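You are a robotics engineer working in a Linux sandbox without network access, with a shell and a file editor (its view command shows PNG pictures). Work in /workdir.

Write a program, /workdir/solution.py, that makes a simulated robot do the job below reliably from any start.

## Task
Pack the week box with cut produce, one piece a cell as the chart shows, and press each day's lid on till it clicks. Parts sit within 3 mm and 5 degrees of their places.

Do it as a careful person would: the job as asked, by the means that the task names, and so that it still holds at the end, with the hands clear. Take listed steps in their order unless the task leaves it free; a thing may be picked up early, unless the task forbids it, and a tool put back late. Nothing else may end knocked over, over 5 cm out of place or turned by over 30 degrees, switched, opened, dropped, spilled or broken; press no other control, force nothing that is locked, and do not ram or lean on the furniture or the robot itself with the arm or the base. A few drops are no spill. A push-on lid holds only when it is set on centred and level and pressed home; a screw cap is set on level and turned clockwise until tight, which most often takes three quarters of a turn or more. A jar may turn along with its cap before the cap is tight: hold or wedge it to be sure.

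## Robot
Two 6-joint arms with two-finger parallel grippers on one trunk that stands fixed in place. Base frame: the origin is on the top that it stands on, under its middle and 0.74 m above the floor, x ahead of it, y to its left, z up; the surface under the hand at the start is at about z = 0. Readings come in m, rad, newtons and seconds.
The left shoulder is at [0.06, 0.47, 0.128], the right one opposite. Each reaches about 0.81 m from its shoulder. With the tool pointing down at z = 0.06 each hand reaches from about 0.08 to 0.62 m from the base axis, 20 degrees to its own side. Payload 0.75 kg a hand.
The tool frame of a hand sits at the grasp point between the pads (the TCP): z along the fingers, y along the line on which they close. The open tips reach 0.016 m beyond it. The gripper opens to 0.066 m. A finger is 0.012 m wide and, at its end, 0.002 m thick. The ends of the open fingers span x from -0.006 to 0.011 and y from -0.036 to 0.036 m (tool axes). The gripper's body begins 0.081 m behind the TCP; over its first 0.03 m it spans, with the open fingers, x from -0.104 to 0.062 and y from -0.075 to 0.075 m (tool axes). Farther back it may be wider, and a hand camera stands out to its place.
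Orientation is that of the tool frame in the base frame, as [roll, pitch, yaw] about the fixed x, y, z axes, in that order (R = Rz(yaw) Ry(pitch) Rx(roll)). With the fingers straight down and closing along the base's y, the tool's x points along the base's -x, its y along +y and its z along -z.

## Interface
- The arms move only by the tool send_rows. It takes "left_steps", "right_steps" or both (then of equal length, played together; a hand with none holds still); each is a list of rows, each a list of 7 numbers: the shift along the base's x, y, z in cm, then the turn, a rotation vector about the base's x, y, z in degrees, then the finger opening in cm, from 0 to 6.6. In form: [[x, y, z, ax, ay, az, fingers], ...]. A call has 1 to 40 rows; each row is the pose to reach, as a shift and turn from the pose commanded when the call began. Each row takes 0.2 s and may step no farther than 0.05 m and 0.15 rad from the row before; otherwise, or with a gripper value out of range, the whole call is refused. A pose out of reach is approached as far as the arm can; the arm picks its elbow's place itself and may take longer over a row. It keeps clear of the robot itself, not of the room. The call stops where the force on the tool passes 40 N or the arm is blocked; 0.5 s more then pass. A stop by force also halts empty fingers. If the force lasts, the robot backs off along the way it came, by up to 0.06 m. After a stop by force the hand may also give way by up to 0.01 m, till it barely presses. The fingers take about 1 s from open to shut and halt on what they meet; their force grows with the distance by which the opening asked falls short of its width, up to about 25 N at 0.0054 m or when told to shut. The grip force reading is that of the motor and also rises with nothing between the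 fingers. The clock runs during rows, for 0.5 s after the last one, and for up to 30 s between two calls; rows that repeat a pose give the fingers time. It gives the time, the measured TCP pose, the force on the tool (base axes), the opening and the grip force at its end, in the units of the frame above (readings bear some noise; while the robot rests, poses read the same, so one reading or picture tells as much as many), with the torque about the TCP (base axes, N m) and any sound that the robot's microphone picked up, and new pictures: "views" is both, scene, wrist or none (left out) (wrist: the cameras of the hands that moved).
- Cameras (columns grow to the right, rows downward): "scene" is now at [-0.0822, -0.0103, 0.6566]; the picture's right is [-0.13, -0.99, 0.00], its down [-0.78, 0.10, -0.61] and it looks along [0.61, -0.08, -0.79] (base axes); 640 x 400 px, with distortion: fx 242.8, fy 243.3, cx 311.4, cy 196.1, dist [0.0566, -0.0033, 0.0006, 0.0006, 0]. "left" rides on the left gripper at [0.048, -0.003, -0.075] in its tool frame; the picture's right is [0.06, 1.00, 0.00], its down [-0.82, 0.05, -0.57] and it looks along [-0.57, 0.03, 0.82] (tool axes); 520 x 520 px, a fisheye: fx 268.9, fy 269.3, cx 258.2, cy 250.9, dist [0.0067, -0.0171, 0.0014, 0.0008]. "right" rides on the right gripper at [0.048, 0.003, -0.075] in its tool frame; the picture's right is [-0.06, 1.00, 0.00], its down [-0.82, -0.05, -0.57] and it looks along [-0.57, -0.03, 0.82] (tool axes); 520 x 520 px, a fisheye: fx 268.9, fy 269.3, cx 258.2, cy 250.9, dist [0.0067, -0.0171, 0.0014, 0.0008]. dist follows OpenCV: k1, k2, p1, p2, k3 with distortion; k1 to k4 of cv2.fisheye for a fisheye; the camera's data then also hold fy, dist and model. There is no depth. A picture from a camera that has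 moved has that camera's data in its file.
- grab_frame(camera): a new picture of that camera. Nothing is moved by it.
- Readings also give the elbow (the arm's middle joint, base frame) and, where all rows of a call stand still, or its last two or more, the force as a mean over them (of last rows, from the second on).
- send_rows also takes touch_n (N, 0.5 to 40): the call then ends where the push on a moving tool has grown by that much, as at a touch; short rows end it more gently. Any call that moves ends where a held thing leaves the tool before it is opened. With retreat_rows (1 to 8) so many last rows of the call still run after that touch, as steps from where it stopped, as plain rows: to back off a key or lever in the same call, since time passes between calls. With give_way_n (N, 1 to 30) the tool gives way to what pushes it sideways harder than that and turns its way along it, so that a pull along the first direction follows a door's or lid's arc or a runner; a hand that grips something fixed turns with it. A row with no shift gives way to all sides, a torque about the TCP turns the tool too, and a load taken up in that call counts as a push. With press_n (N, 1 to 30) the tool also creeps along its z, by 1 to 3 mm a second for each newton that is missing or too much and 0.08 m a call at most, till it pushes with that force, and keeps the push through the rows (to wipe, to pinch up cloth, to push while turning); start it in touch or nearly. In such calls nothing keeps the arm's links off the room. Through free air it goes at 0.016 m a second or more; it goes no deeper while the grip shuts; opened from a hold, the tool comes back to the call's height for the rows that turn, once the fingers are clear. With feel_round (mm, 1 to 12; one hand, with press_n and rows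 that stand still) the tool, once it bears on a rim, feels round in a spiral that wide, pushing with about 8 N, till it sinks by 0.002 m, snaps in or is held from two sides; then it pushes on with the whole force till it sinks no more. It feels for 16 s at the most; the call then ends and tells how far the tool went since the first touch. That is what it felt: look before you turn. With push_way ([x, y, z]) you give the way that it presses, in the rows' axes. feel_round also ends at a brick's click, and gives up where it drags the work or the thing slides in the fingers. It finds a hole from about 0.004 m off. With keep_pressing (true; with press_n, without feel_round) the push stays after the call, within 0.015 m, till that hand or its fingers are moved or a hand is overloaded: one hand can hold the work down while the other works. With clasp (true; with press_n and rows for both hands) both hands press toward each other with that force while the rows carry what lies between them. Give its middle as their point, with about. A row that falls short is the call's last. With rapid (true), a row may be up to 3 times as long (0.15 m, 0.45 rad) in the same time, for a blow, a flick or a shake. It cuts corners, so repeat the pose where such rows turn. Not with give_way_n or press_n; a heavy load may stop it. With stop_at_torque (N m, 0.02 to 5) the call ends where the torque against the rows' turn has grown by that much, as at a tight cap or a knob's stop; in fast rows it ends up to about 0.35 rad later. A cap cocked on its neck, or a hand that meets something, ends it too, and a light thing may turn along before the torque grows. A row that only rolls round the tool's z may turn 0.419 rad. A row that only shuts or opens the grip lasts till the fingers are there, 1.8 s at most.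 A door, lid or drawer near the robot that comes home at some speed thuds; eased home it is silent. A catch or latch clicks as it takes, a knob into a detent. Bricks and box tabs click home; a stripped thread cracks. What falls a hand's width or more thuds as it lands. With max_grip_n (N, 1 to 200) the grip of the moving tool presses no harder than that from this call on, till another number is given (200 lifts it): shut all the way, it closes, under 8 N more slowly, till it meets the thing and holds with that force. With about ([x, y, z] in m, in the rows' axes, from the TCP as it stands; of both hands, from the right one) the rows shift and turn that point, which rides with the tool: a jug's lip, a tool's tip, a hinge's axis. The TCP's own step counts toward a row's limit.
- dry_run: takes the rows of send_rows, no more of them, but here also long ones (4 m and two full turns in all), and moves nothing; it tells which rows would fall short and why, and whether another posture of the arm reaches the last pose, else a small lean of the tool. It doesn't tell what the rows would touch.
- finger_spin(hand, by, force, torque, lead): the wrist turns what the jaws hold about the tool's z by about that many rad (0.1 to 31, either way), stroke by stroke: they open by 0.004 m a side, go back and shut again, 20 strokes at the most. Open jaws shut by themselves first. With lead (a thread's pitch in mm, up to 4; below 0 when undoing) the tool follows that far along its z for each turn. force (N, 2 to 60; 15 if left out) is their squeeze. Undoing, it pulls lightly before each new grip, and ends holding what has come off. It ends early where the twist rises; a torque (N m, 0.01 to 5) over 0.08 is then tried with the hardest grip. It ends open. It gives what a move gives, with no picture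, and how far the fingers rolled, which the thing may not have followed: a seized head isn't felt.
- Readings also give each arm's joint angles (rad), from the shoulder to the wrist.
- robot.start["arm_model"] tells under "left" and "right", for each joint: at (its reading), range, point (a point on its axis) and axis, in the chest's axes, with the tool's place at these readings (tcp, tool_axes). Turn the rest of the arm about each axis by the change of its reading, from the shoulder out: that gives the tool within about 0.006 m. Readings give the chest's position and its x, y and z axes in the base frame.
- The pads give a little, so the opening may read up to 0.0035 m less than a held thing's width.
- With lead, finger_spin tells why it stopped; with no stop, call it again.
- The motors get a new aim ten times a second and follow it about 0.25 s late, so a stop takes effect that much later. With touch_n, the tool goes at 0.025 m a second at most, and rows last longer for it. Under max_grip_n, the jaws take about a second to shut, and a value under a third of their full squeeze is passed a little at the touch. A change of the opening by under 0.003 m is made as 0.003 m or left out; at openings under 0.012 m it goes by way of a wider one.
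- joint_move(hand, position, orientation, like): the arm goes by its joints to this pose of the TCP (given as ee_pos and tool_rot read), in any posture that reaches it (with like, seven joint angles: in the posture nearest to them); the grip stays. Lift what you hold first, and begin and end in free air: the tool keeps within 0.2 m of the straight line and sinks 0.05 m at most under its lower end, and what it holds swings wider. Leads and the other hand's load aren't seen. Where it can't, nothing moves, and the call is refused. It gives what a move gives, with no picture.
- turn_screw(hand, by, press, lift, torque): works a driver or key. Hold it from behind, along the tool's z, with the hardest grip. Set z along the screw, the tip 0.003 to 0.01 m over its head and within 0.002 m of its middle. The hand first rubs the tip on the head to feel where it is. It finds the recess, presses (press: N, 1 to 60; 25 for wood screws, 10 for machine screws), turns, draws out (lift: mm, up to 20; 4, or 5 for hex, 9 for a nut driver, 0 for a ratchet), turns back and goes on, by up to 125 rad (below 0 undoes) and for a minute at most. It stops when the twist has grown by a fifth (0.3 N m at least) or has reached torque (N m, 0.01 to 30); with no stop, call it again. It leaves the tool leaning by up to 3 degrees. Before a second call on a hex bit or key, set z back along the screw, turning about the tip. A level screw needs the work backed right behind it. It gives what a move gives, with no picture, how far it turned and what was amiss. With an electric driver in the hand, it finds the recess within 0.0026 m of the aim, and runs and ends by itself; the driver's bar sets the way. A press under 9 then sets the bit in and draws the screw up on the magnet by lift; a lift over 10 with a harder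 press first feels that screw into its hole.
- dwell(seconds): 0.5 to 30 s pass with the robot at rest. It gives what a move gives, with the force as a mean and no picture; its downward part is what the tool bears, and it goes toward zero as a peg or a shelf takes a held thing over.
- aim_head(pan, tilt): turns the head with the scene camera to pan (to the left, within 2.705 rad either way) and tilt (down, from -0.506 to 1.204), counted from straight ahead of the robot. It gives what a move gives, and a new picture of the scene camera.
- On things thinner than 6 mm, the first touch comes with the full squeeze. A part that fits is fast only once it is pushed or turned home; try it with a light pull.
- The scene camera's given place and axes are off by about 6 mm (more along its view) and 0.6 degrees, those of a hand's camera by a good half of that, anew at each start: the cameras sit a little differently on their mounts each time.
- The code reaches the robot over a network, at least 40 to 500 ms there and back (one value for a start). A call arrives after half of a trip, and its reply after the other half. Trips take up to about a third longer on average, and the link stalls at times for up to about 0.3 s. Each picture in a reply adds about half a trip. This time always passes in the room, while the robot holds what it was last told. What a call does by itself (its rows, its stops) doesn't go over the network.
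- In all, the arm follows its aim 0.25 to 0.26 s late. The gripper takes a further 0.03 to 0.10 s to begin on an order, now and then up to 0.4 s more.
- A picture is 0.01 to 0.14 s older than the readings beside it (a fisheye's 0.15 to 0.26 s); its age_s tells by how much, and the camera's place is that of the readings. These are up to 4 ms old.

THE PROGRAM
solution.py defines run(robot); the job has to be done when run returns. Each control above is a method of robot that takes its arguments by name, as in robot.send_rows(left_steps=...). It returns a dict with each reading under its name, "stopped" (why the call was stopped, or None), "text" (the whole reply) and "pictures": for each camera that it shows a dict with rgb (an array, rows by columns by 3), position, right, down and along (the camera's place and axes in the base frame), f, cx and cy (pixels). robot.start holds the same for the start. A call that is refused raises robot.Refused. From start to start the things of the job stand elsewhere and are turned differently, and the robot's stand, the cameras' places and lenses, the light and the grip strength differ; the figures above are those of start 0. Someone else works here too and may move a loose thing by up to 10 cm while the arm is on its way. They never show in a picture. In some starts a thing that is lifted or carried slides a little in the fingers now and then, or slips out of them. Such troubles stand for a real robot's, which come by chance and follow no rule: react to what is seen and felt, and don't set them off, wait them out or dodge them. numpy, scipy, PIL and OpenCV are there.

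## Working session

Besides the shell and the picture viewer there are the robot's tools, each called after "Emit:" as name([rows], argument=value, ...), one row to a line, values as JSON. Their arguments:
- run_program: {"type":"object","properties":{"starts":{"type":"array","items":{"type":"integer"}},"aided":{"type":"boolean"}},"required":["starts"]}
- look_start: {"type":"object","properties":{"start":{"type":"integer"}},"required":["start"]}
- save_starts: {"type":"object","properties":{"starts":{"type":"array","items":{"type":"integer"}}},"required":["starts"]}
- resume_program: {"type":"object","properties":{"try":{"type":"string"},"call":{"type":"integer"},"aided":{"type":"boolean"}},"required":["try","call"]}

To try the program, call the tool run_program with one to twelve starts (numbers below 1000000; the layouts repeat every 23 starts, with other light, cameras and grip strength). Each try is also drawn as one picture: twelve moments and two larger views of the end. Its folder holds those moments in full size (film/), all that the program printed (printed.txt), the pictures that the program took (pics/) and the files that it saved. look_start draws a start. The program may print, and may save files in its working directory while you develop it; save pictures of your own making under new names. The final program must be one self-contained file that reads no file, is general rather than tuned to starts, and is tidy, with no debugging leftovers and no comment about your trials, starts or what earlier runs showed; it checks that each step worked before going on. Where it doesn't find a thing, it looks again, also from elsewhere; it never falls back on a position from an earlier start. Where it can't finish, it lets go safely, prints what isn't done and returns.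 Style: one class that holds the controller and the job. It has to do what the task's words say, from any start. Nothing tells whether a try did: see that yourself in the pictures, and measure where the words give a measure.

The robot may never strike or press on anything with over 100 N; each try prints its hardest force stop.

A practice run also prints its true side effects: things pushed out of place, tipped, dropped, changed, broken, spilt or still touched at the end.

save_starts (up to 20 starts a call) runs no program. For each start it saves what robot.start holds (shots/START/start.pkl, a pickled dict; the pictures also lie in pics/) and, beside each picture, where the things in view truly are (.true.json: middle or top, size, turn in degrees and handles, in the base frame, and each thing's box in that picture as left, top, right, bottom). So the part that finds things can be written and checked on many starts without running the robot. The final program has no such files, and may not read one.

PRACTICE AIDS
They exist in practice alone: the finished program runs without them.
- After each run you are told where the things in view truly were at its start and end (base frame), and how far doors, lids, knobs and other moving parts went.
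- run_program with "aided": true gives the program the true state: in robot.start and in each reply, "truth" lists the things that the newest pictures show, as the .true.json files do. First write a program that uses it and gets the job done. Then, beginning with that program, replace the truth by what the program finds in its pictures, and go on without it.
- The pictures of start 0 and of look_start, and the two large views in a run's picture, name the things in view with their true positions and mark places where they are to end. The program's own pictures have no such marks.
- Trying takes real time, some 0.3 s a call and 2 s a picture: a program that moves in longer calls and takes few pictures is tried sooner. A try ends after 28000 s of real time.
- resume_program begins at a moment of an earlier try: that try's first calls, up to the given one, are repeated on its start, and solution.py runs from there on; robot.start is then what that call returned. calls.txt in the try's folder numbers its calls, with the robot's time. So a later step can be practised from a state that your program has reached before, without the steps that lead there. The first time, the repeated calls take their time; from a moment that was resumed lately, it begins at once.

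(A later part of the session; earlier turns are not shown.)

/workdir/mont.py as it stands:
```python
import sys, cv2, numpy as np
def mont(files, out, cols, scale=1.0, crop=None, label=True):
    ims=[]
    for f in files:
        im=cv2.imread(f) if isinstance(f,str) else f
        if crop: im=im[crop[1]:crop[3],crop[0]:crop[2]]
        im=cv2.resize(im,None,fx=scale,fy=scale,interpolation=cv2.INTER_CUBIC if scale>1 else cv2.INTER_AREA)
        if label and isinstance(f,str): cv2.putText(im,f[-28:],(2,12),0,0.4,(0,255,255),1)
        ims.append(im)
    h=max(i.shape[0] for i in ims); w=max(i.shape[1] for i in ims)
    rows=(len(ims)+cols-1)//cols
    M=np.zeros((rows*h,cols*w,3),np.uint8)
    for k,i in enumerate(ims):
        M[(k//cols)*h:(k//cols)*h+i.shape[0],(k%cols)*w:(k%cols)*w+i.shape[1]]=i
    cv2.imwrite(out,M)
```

View /workdir/v/a.png

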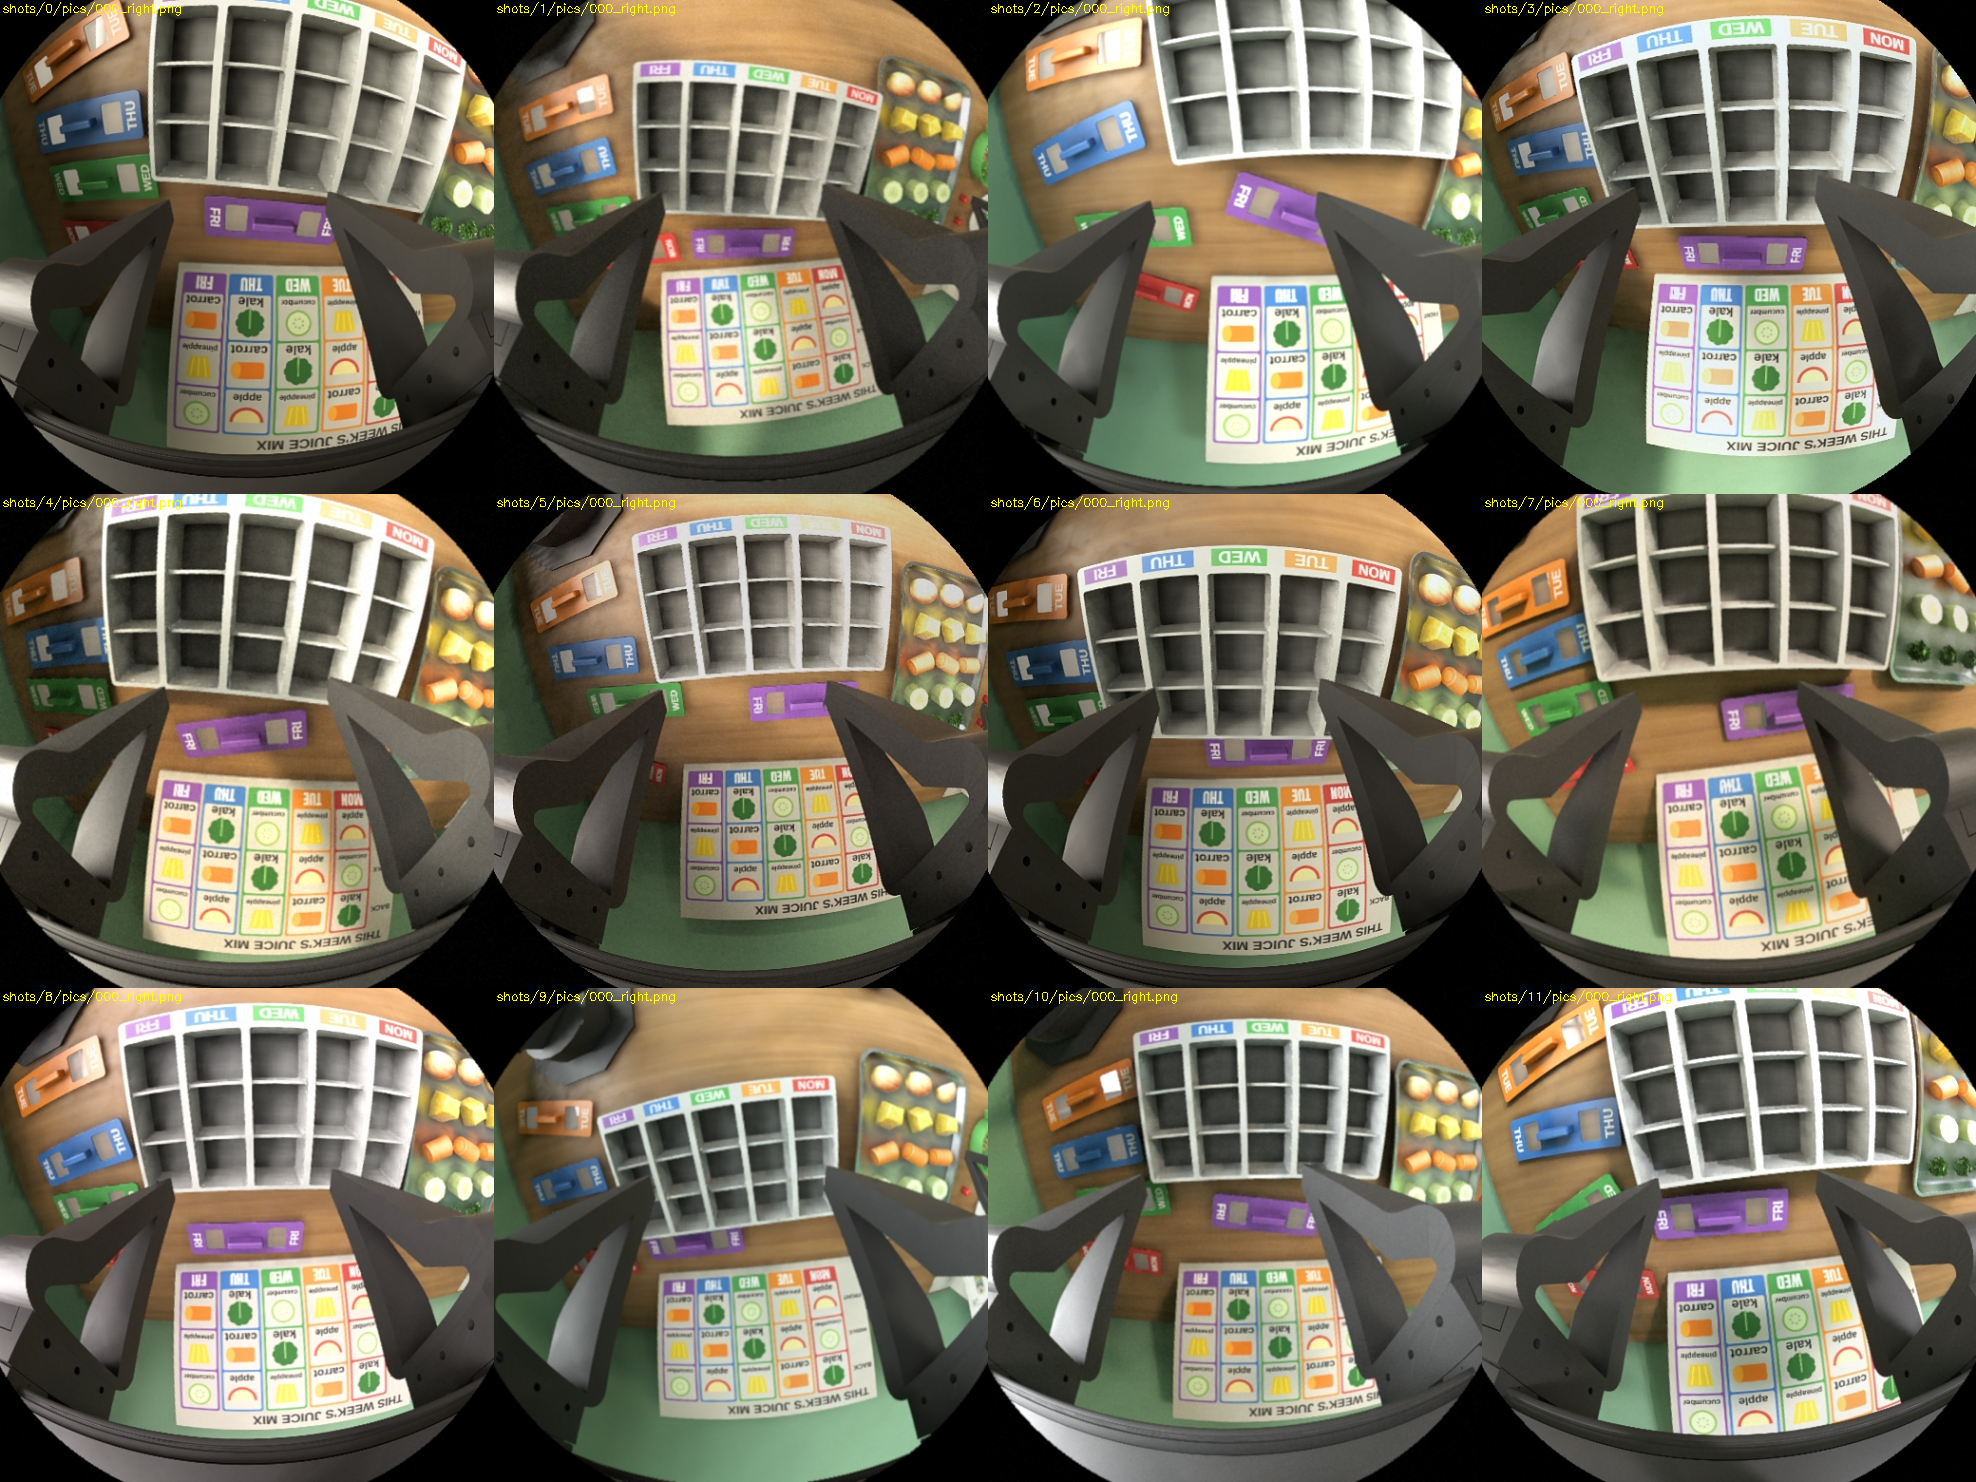

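```bash
cd /workdir; cat > cam.py <<'E'
import numpy as np, cv2, pickle, json
from scipy.spatial.transform import Rotation as Rot
class Cam:
    def __init__(s,p):
        s.rgb=p['rgb']; s.pos=np.array(p['position'],float)
        R=np.array([p['right'],p['down'],p['along']],float).T
        u,_,vt=np.linalg.svd(R); s.R=u@vt
        s.f=np.array([p['f'],p['fy']]); s.c=np.array([p['cx'],p['cy']]); s.k=np.array(p['dist']); s.fish=p['model']=='fisheye'
    def pix(s,Q):
        k=s.k
        if s.fish:
            r=np.hypot(Q[...,0],Q[...,1])+1e-12; t=np.arctan2(r,Q[...,2]); t2=t*t
            d=t*(1+t2*(k[0]+t2*(k[1]+t2*(k[2]+t2*k[3]))))
            return Q[...,:2]*(d/r)[...,None]*s.f+s.c
        z=np.maximum(Q[...,2],1e-3); x=Q[...,0]/z; y=Q[...,1]/z; r2=x*x+y*y
        g=1+r2*(k[0]+r2*(k[1]+r2*k[4]))
        return np.stack([x*g+2*k[2]*x*y+k[3]*(r2+2*x*x),y*g+k[2]*(r2+2*y*y)+2*k[3]*x*y],-1)*s.f+s.c
    def proj(s,P): return s.pix((np.asarray(P)-s.pos)@s.R)
    def ray_cam(s,uv):
        m=(np.asarray(uv,float)-s.c)/s.f; k=s.k
        if s.fish:
            d=np.linalg.norm(m,axis=-1)+1e-12; t=d.copy()
            for _ in range(8):
                t2=t*t; t=d/(1+t2*(k[0]+t2*(k[1]+t2*(k[2]+t2*k[3]))))
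            return np.concatenate([m*(np.sin(t)/d)[...,None],np.cos(t)[...,None]],-1)
        q=np.concatenate([m,np.ones(m.shape[:-1]+(1,))],-1)
        for _ in range(20): q[...,:2]+= m-(s.pix(q)-s.c)/s.f
        return q/np.linalg.norm(q,axis=-1,keepdims=True)
    def hit(s,uv,z):
        d=s.ray_cam(uv)@s.R.T
        return s.pos+d*((z-s.pos[2])/d[...,2])[...,None]
    def top(s,x0,x1,y0,y1,z,res):
        xs=np.arange(x1,x0,-res); ys=np.arange(y1,y0,-res)
        X,Y=np.meshgrid(xs,ys,indexing='ij')
        uv=s.proj(np.stack([X,Y,np.full_like(X,z)],-1)).astype(np.float32)
        return cv2.remap(s.rgb,uv[...,0],uv[...,1],cv2.INTER_CUBIC)
def start(i): return pickle.load(open(f'shots/{i}/start.pkl','rb'))
def truth(i):
    return json.load(open(f'shots/{i}/pics/000_scene.true.json'))['things']
def save(f,rgb): cv2.imwrite(f,np.ascontiguousarray(rgb[...,::-1]))
E
python3 -c "
from cam import *
from mont import *
ims=[]
for i in (3,8,5,10):
    d=start(i); b=truth(i)[0]; c=Cam(d['pictures']['right'])
    x,y=b['centre'][:2]
    im=c.top(x-.14,x+.14,y-.2,y+.2,0.06,0.0005)[...,::-1].copy()
    a=np.radians(b['yaw']); R=np.array([[np.cos(a),-np.sin(a)],[np.sin(a),np.cos(a)]])
    P=np.array([[1,1],[1,-1],[-1,-1],[-1,1]])*[.166,.106]@R.T
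    cv2.polylines(im,[np.int32(np.c_[(.2-P[:,1]),(.14-P[:,0])]/.0005)],True,(255,0,255),1)
    ims.append(im)
mont(ims,'v/a.png',2)
"
```

```text
(no output)
```

View /workdir/v/a.png

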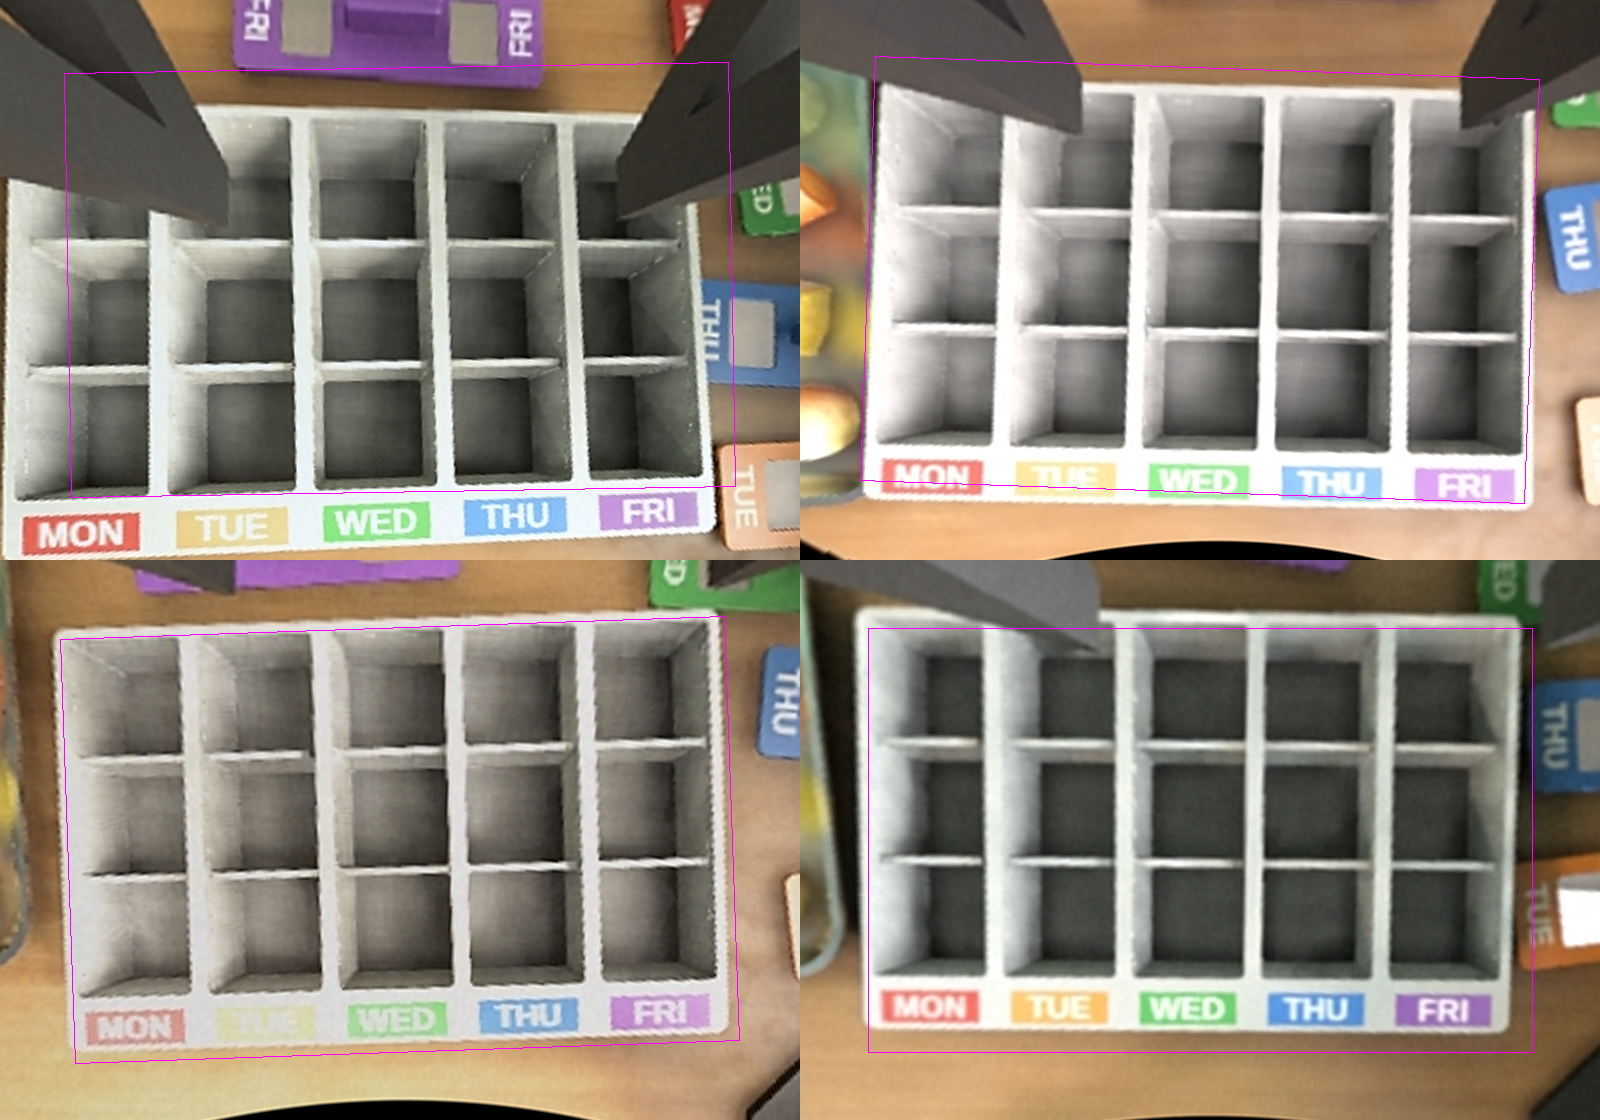

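```bash
cd /workdir; cat > base_explore.py <<'E'
import numpy as np, pickle, time
from scipy.spatial.transform import Rotation as Rot
DOWN=np.diag([-1.,1,-1])
def ori(h,t=0,side=0):
    return Rot.from_euler('z',h,degrees=True).as_matrix()@Rot.from_euler('y',-t,degrees=True).as_matrix()@Rot.from_euler('x',side,degrees=True).as_matrix()@DOWN
class X:
    def __init__(s,robot):
        s.r=robot; s.last=robot.start; s.log=[('start',robot.start)]; s.g={'left':6.6,'right':6.6}
    def pose(s,h):
        return np.array(s.last[h+'_ee_pos']),Rot.from_euler('xyz',s.last[h+'_tool_rot']).as_matrix()
    def note(s,tag,r):
        s.last=r; s.log.append((tag,r))
    def shift(s,h,dp,rv=(0,0,0),g=None,hold=0,step=0.03,tag='',**kw):
        dp=np.array(dp,float); rv=np.array(rv,float)
        if g is not None: s.g[h]=g
        n=int(max(1,np.ceil(np.linalg.norm(dp)/step),np.ceil(np.linalg.norm(rv)/0.12)))
        rows=[[*(dp*100*k/n),*np.degrees(rv*k/n),s.g[h]] for k in range(1,n+1)]
        rows+=[rows[-1]]*hold
        r=s.r.send_rows(**{h+'_steps':[[float(v) for v in x] for x in rows]},**kw); r['cmd']=(h,dp,rv); s.note(tag,r)
        if r['stopped']: print('stopped',r['stopped'])
        return r
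    def go(s,h,p,R=None,**kw):
        p0,R0=s.pose(h)
        rv=np.zeros(3) if R is None else Rot.from_matrix(R@R0.T).as_rotvec()
        r=s.shift(h,np.array(p)-p0,rv,**kw)
        p1,R1=s.pose(h)
        print(h,kw.get('tag',''),'t',r['time_s'],'err mm',((p1-p)*1000).round(1),'deg',None if R is None else np.degrees(Rot.from_matrix(R1@R.T).as_rotvec()).round(1),'F',r[h+'_contact_force'])
        return r
    def grab(s,c,tag=''):
        r=s.r.grab_frame(camera=c); s.log.append((tag,{**s.last,**r})); return r
    def dump(s):
        pickle.dump(s.log,open('log.pkl','wb'))
E
cat base_explore.py > solution.py; cat >> solution.py <<'E'
def run(robot):
    x=X(robot)
    try:
        T=robot.start['truth']; print(type(T), T if not isinstance(T,list) else T[0])
        things=T if isinstance(T,list) else T['things']
        b=[t for t in things if t['name']=='week box'][0]['centre']; bx,by=b[:2]
        x.go('left',[0.25,0.35,0.25],ori(0))
        x.go('right',[0.2,-0.42,0.25],ori(0),views='scene',tag='scene')
        print(x.last['text'])
        r=x.grab('scene','scene2'); print(r.keys()); print(r['text'])
        for (dx,dy,z,h,t) in [(0,0,.22,0,0),(0,0,.15,0,0),(0,0,.10,0,0),(0,0,.15,0,0),(0,-.1,.15,0,0),(0,.1,.15,0,0),(-.06,.1,.15,30,0),(0,0,.15,60,0),(0,0,.15,90,0),(0,0,.15,90,15),(0,0,.15,90,-15),(0,-.12,.11,90,0),(.06,.12,.11,90,15),(-.06,.12,.11,90,15),(0,.0,.11,90,15),(0,0,.25,90,15),(0,0,.25,45,0),(0,0,.25,0,-15),(0,0,.25,0,15),(0.05,0,.15,-45,0),(0,0,.15,-90,0),(0,0,.2,-30,0)]:
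            x.go('right',[bx+dx,by+dy,z],ori(h,t),views='wrist',hold=2,tag=f'R {dx} {dy} {z} {h} {t}')
        for g in (4,2,0,6.6):
            x.shift('right',[0,0,0],g=g,hold=6,views='wrist',tag=f'grip {g}'); print(g,x.last['right_grip_width'],x.last['right_grip_force'])
        x.go('right',[0.3,-0.4,0.2],ori(0),views='wrist',hold=2,tag='lids')
        x.go('right',[0.35,-0.42,0.12],ori(0),views='wrist',hold=2,tag='lids')
        x.go('right',[0.35,-0.42,0.12],ori(90),views='wrist',hold=2,tag='lids')
        x.go('right',[0.35,-0.42,0.07],ori(90),views='wrist',hold=2,tag='lids')
        x.go('right',[0.25,-0.35,0.25],ori(45),views='wrist',hold=2,tag='lids')
        for (px,py,z,h,t) in [(.33,.17,.22,0,0),(.33,.17,.22,-45,0),(.33,.17,.22,-90,0),(.33,.17,.12,-90,0),(.33,.05,.15,-90,10),(.33,-.02,.12,-90,15),(.27,-.02,.12,-60,15),(.25,.1,.08,-90,0),(.35,.17,.08,-90,0),(.47,.17,.08,-90,0),(.33,.17,.25,-90,0)]:
            x.go('left',[px,py,z],ori(h,t),views='wrist',hold=2,tag=f'L {px} {py} {z} {h} {t}')
        for g in (4,2,0,6.6):
            x.shift('left',[0,0,0],g=g,hold=6,views='wrist',tag=f'grip {g}')
        x.go('left',[.3,.12,.2],ori(-90,40),hold=2)
        x.go('right',[.3,-.08,.15],ori(90,0),hold=2)
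        x.grab('left','profile')
        x.go('right',[.3,-.08,.15],ori(0,0),hold=2)
        x.grab('left','profile')
    finally:
        x.dump()
E
```

```text
(no output)
```

Emit:
run_program(starts=[3], aided=true)

```text
start 3: the program ran to its end; ended at 116 s after 54 calls; force stops 0; side effects: none; picture: runs/004_start3/film.png
truly, at the start (base frame, m): week box middle [0.329, -0.162, 0.03], turned -89.0 degrees; kale floret middle [0.5, 0.261, 0.023], turned -84.0 degrees; cucumber round middle [0.435, 0.26, 0.024], turned -67.0 degrees; apple wedge middle [0.243, 0.256, 0.018], turned -66.0 degrees; carrot stub middle [0.372, 0.256, 0.019], turned -88.0 degrees; apple wedge middle [0.245, 0.183, 0.018], turned -107.0 degrees; pineapple cube middle [0.309, 0.254, 0.025], turned -88.0 degrees; pineapple cube middle [0.31, 0.183, 0.025], turned -65.0 degrees; kale floret middle [0.502, 0.19, 0.023], turned -90.0 degrees; cucumber round middle [0.438, 0.188, 0.024], turned -102.0 degrees; apple wedge middle [0.249, 0.111, 0.018], turned -107.0 degrees; carrot stub middle [0.373, 0.186, 0.019], turned -110.0 degrees; kale floret middle [0.503, 0.116, 0.023], turned -106.0 degrees; cucumber round middle [0.438, 0.115, 0.024], turned -69.0 degrees; pineapple cube middle [0.309, 0.115, 0.025], turned -104.0 degrees; carrot stub middle [0.375, 0.116, 0.019], turned -69.0 degrees
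truly, at the end (base frame, m): week box middle [0.329, -0.162, 0.03], turned -89.0 degrees; kale floret middle [0.5, 0.261, 0.023], turned -84.0 degrees; apple wedge middle [0.243, 0.256, 0.018], turned -66.0 degrees; carrot stub middle [0.372, 0.256, 0.019], turned -88.0 degrees; apple wedge middle [0.245, 0.183, 0.018], turned -107.0 degrees; pineapple cube middle [0.309, 0.254, 0.025], turned -88.0 degrees; pineapple cube middle [0.31, 0.183, 0.025], turned -65.0 degrees; kale floret middle [0.502, 0.19, 0.023], turned -90.0 degrees; cucumber round middle [0.438, 0.188, 0.024], turned -102.0 degrees; apple wedge middle [0.249, 0.111, 0.018], turned -107.0 degrees; carrot stub middle [0.373, 0.186, 0.019], turned -110.0 degrees; kale floret middle [0.503, 0.116, 0.023], turned -106.0 degrees; cucumber round middle [0.438, 0.115, 0.024], turned -69.0 degrees; pineapple cube middle [0.309, 0.115, 0.025], turned -104.0 degrees; carrot stub middle [0.375, 0.116, 0.019], turned -69.0 degrees; monday lid middle [0.53, -0.45, 0.014], turned 3.0 degrees
.6 2.8 8. ] deg [ 0.7  0.  -0.5] F [6.1, 6.1, -2.8]
right R 0 0 0.25 90 15 t 37.1 err mm [-0.1  0.4 -3.1] deg [0.2 0.7 0.3] F [1.1, 0.8, -4.2]
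right R 0 0 0.25 45 0 t 39.5 err mm [-2.6 -0.4  5.2] deg [-0.8 -1.   0.5] F [-5.6, -7.8, -5.6]
right R 0 0 0.25 0 -15 t 41.9 err mm [ 1.2  0.7 -0.1] deg [-1.  -0.6  0.1] F [-7.1, -7.3, -5.5]
right R 0 0 0.25 0 15 t 43.9 err mm [ 1.6  1.1 -4.3] deg [-0.4  0.8  0.3] F [5.8, 8.9, 3.4]
right R 0.05 0 0.15 -45 0 t 46.3 err mm [-4.4 -3.5  4.5] deg [-1.1 -0.6 -0.4] F [-6.0, -5.2, -1.5]
right R 0 0 0.15 -90 0 t 48.7 err mm [ 4.1  1.4 -5.3] deg [-1.4  0.   0.1] F [6.8, 8.1, 1.3]
right R 0 0 0.2 -30 0 t 51.5 err mm [-1.6 -0.3 -2.1] deg [ 0.4  1.9 -0.5] F [-1.4, -1.2, -4.4]
4 0.04 0.0
2 0.02 0.1
0 0.0 25.8
6.6 0.0656 0.1
right lids t 63.9 err mm [0.7 4.1 7.9] deg [1.6 0.5 0.1] F [6.5, 2.0, 1.6]
right lids t 65.7 err mm [-1.3 -2.1  1.1] deg [ 0.3 -0.1 -0.1] F [1.2, 1.0, 2.8]
right lids t 69.5 err mm [-2.1 -1.9 -2.1] deg [ 0.7  0.7 -0.2] F [-2.1, -0.8, -0.6]
right lids t 70.9 err mm [ 3.2 -0.4  2.6] deg [ 0.3 -0.4 -0. ] F [0.6, -0.4, 3.7]
right lids t 73.5 err mm [ 0.2 -0.4 -7. ] deg [-1.1  1.   0.2] F [-0.3, -1.0, -5.1]
left L 0.33 0.17 0.22 0 0 t 76.0 err mm [-2.   1.  -3.2] deg [ 0.2 -0.2 -0.2] F [-5.6, 6.6, -5.2]
left L 0.33 0.17 0.22 -45 0 t 78.4 err mm [-0.2 -1.2  0.1] deg [-0.1  0.9  0.3] F [-4.8, 5.8, -4.4]
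left L 0.33 0.17 0.22 -90 0 t 80.8 err mm [ 0.9 -1.5 -0.4] deg [-0.2  0.6  0. ] F [1.8, -1.3, 1.9]
left L 0.33 0.17 0.12 -90 0 t 82.6 err mm [1.9 0.4 4.4] deg [-0.5 -0.2 -0.2] F [0.9, -1.3, 3.4]
left L 0.33 0.05 0.15 -90 10 t 84.6 err mm [-0.3  4.8 -6.8] deg [0.7 0.2 0. ] F [-6.2, 9.6, -2.7]
left L 0.33 -0.02 0.12 -90 15 t 86.2 err mm [-1.1 -1.8 -1.8] deg [0.3 0.1 0.2] F [-7.2, 11.2, -3.3]
left L 0.27 -0.02 0.12 -60 15 t 88.2 err mm [ 0.3 -2.9 -8.6] deg [ 0.9 -0.4 -0.2] F [4.9, -11.4, -0.2]
left L 0.25 0.1 0.08 -90 0 t 90.2 err mm [ 0.8 -0.5  6.9] deg [-0.8  0.9  0.5] F [4.8, -9.0, -1.4]
left L 0.35 0.17 0.08 -90 0 t 92.2 err mm [-5.8  4.5  3.9] deg [-0.2  0.3 -0.3] F [-4.6, 5.5, -1.1]
left L 0.47 0.17 0.08 -90 0 t 94.3 err mm [ 2.7 -0.5  0.3] deg [-0.3 -0.2  0. ] F [-10.2, 6.8, -1.2]
left L 0.33 0.17 0.25 -90 0 t 96.9 err mm [ 2.3 -4.  -4.5] deg [ 1.   0.7 -0.1] F [1.0, -0.1, -4.5]
left  t 108.9 err mm [ 0.8 -1.1 -1.5] deg [-0.3  0.1  0.4] F [7.0, -5.7, 2.1]
right  t 111.8 err mm [-0.4 -2.  -1.8] deg [-0.1  0.5 -0.2] F [-4.1, -6.7, -2.3]
right  t 115.7 err mm [-0.6  0.6 -0.7] deg [-1.5 -0.2  0.2] F [-0.2, -1.4, 0.4]
```

```bash
cd /workdir; ls runs/004_start3 runs/004_start3/pics | head -40; head -50 runs/004_start3/printed.txt | cut -c1-400; head -12 runs/004_start3/calls.txt | cut -c1-250
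```

```text
runs/004_start3:
calls.txt
film
film.png
log.pkl
pics
printed.txt
solution.py

runs/004_start3/pics:
000_left.json
000_left.png
000_right.json
000_right.png
000_scene.json
000_scene.png
002_scene.json
002_scene.png
003_scene.json
003_scene.png
004_right.json
004_right.png
005_right.json
005_right.png
006_right.json
006_right.png
008_right.json
008_right.png
009_right.json
009_right.png
010_right.json
010_right.png
012_right.json
012_right.png
013_right.json
013_right.png
014_right.json
014_right.png
016_right.json
016_right.png
<class 'list'> {'name': 'week box', 'centre': [0.329, -0.162, 0.03], 'size': [0.332, 0.212, 0.06], 'yaw': -89.0, 'tilt': 0, 'foot_top_z': [0.0, 0.06]}
left  t 2.5 err mm [1.9 1.  5.2] deg [-0.4 -0.1 -0.1] F [4.7, -3.1, 3.3]
right scene t 5.0 err mm [2.4 0.3 8.7] deg [ 0.6 -0.7 -0.1] F [3.0, 1.0, 2.8]
time_s: 5.0
left_ee_pos: [0.2512, 0.3514, 0.2549]
left_tool_rot: [-3.133, 0.0, 3.14]
left_contact_force: [4.9, -3.2, 3.2]
left_wrist_torque: [-0.02, -0.09, -0.01]
left_grip_width: 0.0659
left_grip_force: 0.1
left_joint angles: [0.55, -0.44, 0.0, 1.911, 0.007, 1.667, 0.548]
left_elbow: [-0.003, 0.509, 0.4251]
right_ee_pos: [0.2024, -0.4197, 0.2587]
right_tool_rot: [3.131, 0.012, 3.14]
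right_contact_force: [3.0, 1.0, 2.8]
right_wrist_torque: [0.0, -0.23, -0.06]
right_grip_width: 0.0659
right_grip_force: 0.1
right_joint angles: [0.333, -0.691, 0.0, 2.056, 0.005, 1.763, 0.335]
right_elbow: [-0.077, -0.517, 0.3971]
right joints allow a turn about the tool's z of: [2.618, -3.316]
chest position: [0.0, 0.0, 0.1281]
chest axes: [[1.0, 0.0, 0.0], [0.0, 1.0, 0.0], [0.0, 0.0, 1.0]]
head pan, tilt: [-0.298, 1.045]
dict_keys(['stopped', 'text', 'taken', 'truth', 'pictures'])
taken
right R 0 0 0.22 0 0 t 8.1 err mm [-1.3 -1.5 -7.1] deg [-0.3  0.6  0.2] F [-5.3, -5.7, -4.0]
right R 0 0 0.15 0 0 t 9.7 err mm [-1.5  0.6  3.5] deg [ 0.4 -0.1 -0.4] F [0.3, 1.4, 3.2]
right R 0 0 0.1 0 0 t 11.1 err mm [-1.4  0.9  0.5] deg [-0.1 -0.1 -0.1] F [-0.2, 1.4, 3.8]
right R 0 0 0.15 0 0 t 12.6 err mm [ -1.8  -0.4 -14.7] deg [-1.3  0.9  0. ] F [0.8, 0.2, -4.6]
right R 0 -0.1 0.15 0 0 t 14.3 err mm [1.9 1.5 6.4] deg [ 0.6 -0.3  0.1] F [6.6, 5.6, 0.7]
right R 0 0.1 0.15 0 0 t 16.8 err mm [-1.3 -2.8  1.7] deg [ 0.3 -0.6  0.2] F [-6.3, -8.8, -3.1]
right R -0.06 0.1 0.15 30 0 t 18.7 err mm [ 3.7  0.2 -7.5] deg [-1.   0.9 -0.1] F [6.2, 11.3, 0.3]
right R 0 0 0.15 60 0 t 20.9 err mm [0.9 1.3 4.6] deg [0.5 0.9 0.1] F [6.5, 8.2, 1.1]
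right R 0 0 0.15 90 0 t 22.9 err mm [-1.2 -1.2 -0.6] deg [ 0.3  1.1 -0.5] F [6.4, 8.0, 0.8]
right R 0 0 0.15 90 15 t 24.5 err mm [-0.6  0.2 -0.6] deg [ 0.1 -0.2  0.6] F [6.8, 6.9, 0.1]
right R 0 0 0.15 90 -15 t 26.5 err mm [-2.3 -0.5  5.8] deg [ 1.  -0.2  0.2] F [-5.2, -7.2, -2.4]
right R 0 -0.12 0.11 90 0 t 28.5 err mm [ 3.9  2.6 -2.9] deg [-0.6  0.3 -0.3] F [6.8, 3.4, 0.8]
right R 0.06 0.12 0.11 90 15 t 31.3 err mm [-1.1 -7.4 -0.5] deg [-0.2 -0.4  0. ] F [-6.7, -8.8, -1.5]
right R -0.06 0.12 0.11 90 15 t 33.1 err mm [ 0.9  2.8 -6.9] deg [-0.9  0.1  0.1] F [5.4, 9.4, -0.1]
right R 0 0.0 0.11 90 15 t 35.1 err mm [0.6 2.8 8. ] deg [ 0.7  0.  -0.5] F [6.1, 6.1, -2.8]
right R 0 0 0.25 90 15 t 37.1 err mm [-0.1  0.4 -3.1] deg [0.2 0.7 0.3] F [1.1, 0.8, -4.2]
right R 0 0 0.25 45 0 t 39.5 err mm [-2.6 -0.4  5.2] deg [-0.8 -1.   0.5] F [-5.6, -7.8, -5.6]
right R 0 0 0.25 0 -15 t 41.9 err mm [ 1.2  0.7 -0.1] deg [-1.  -0.6  0.1] F [-7.1, -7.3, -5.5]
right R 0 0 0.25 0 15 t 43.9 err mm [ 1.6  1.1 -4.3] deg [-0.4  0.8  0.3] F [5.8, 8.9, 3.4]
right R 0.05 0 0.15 -45 0 t 46.3 err mm [-4.4 -3.5  4.5] deg [-1.1 -0.6 -0.4] F [-6.0, -5.2, -1.5]
right R 0 0 0.15 -90 0 t 48.7 err mm [ 4.1  1.4 -5.3] deg [-1.4  0.   0.1] F [6.8, 8.1, 1.3]
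right R 0 0 0.2 -30 0 t 51.5 err mm [-1.6 -0.3 -2.1] deg [ 0.4  1.9 -0.5] F [-1.4, -1.2, -4.4]
4 0.04 0.0
2 0.02 0.1
1 2.5 s send_rows
2 5.0 s send_rows
3 5.1 s grab_frame
4 8.1 s send_rows
5 9.7 s send_rows
6 11.1 s send_rows
7 12.6 s send_rows
8 14.3 s send_rows
9 16.8 s send_rows
10 18.7 s send_rows
11 20.9 s send_rows
12 22.9 s send_rows
```

View /workdir/runs/004_start3/film.png

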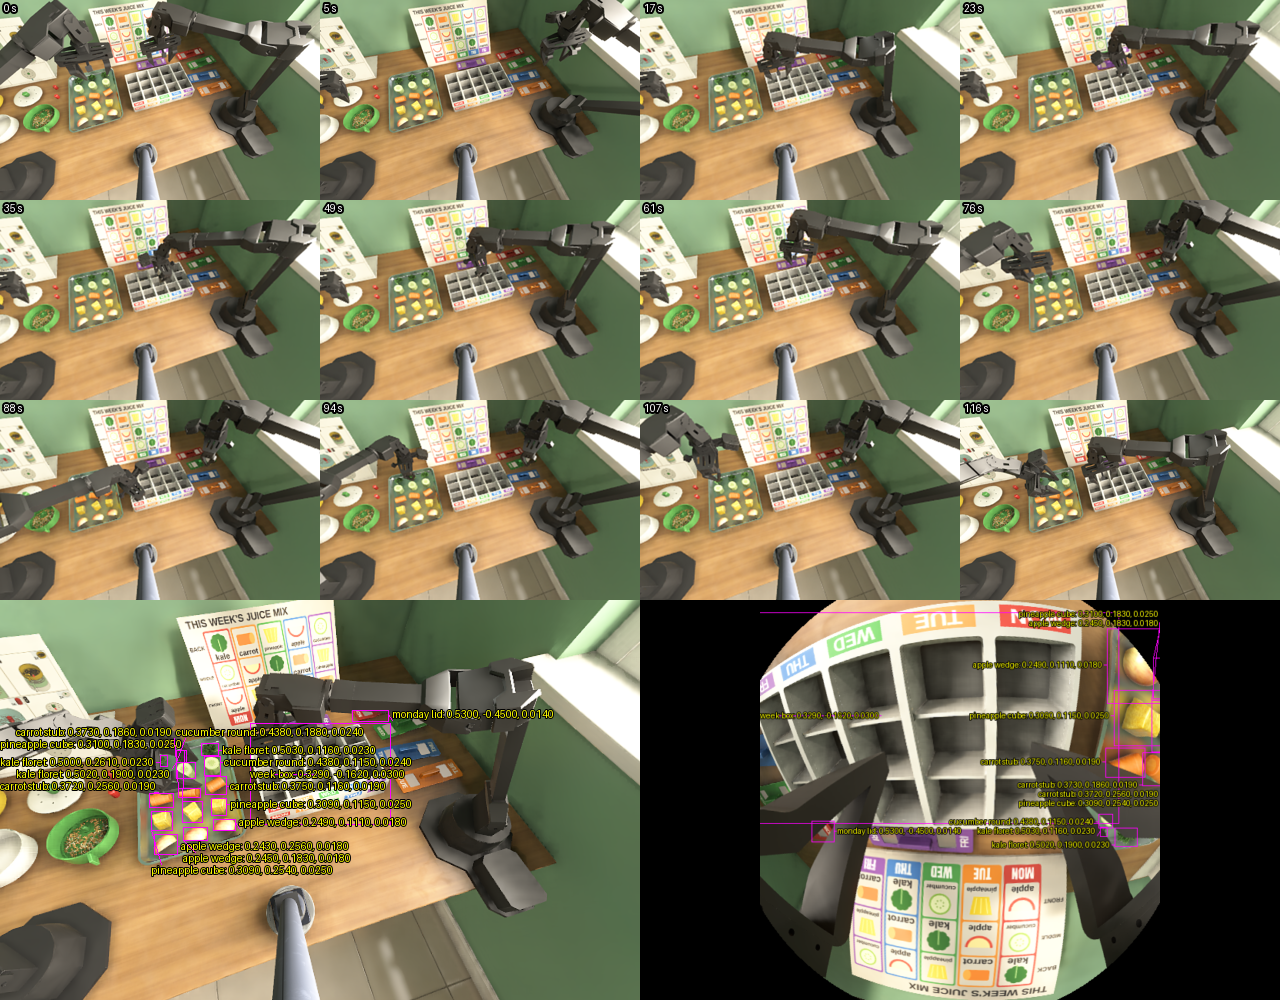

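```bash
cd /workdir; python3 -c "
import pickle,numpy as np
from mont import *
L=pickle.load(open('runs/004_start3/log.pkl','rb'))
seen={}
for k,(tag,r) in enumerate(L):
    for t in r.get('truth',[]):
        if 'lid' in t['name'] or t['name'] not in ('kale floret','cucumber round','carrot stub','pineapple cube','apple wedge','week box'): seen[t['name']]=t
for t in seen.values(): print(t)
print([(k,t) for k,(t,r) in enumerate(L)])
def im(k,c): return L[k][1]['pictures'][c]['rgb'][...,::-1].copy()
ks=[k for k,(t,r) in enumerate(L) if t=='lids'][:4]
mont([im(k,'right') for k in ks],'v/a.png',2,1.8)
ks=[k for k,(t,r) in enumerate(L) if t=='profile']
mont([im(k,'left') for k in ks]+[im(k,'right') for k in (6,15)],'v/b.png',2,1.8)
"
```

```text
[(0, 'start'), (1, ''), (2, 'scene'), (3, 'scene2'), (4, 'R 0 0 0.22 0 0'), (5, 'R 0 0 0.15 0 0'), (6, 'R 0 0 0.1 0 0'), (7, 'R 0 0 0.15 0 0'), (8, 'R 0 -0.1 0.15 0 0'), (9, 'R 0 0.1 0.15 0 0'), (10, 'R -0.06 0.1 0.15 30 0'), (11, 'R 0 0 0.15 60 0'), (12, 'R 0 0 0.15 90 0'), (13, 'R 0 0 0.15 90 15'), (14, 'R 0 0 0.15 90 -15'), (15, 'R 0 -0.12 0.11 90 0'), (16, 'R 0.06 0.12 0.11 90 15'), (17, 'R -0.06 0.12 0.11 90 15'), (18, 'R 0 0.0 0.11 90 15'), (19, 'R 0 0 0.25 90 15'), (20, 'R 0 0 0.25 45 0'), (21, 'R 0 0 0.25 0 -15'), (22, 'R 0 0 0.25 0 15'), (23, 'R 0.05 0 0.15 -45 0'), (24, 'R 0 0 0.15 -90 0'), (25, 'R 0 0 0.2 -30 0'), (26, 'grip 4'), (27, 'grip 2'), (28, 'grip 0'), (29, 'grip 6.6'), (30, 'lids'), (31, 'lids'), (32, 'lids'), (33, 'lids'), (34, 'lids'), (35, 'L 0.33 0.17 0.22 0 0'), (36, 'L 0.33 0.17 0.22 -45 0'), (37, 'L 0.33 0.17 0.22 -90 0'), (38, 'L 0.33 0.17 0.12 -90 0'), (39, 'L 0.33 0.05 0.15 -90 10'), (40, 'L 0.33 -0.02 0.12 -90 15'), (41, 'L 0.27 -0.02 0.12 -60 15'), (42, 'L 0.25 0.1 0.08 -90 0'), (43, 'L 0.35 0.17 0.08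 -90 0'), (44, 'L 0.47 0.17 0.08 -90 0'), (45, 'L 0.33 0.17 0.25 -90 0'), (46, 'grip 4'), (47, 'grip 2'), (48, 'grip 0'), (49, 'grip 6.6'), (50, ''), (51, ''), (52, 'profile'), (53, ''), (54, 'profile')]
```

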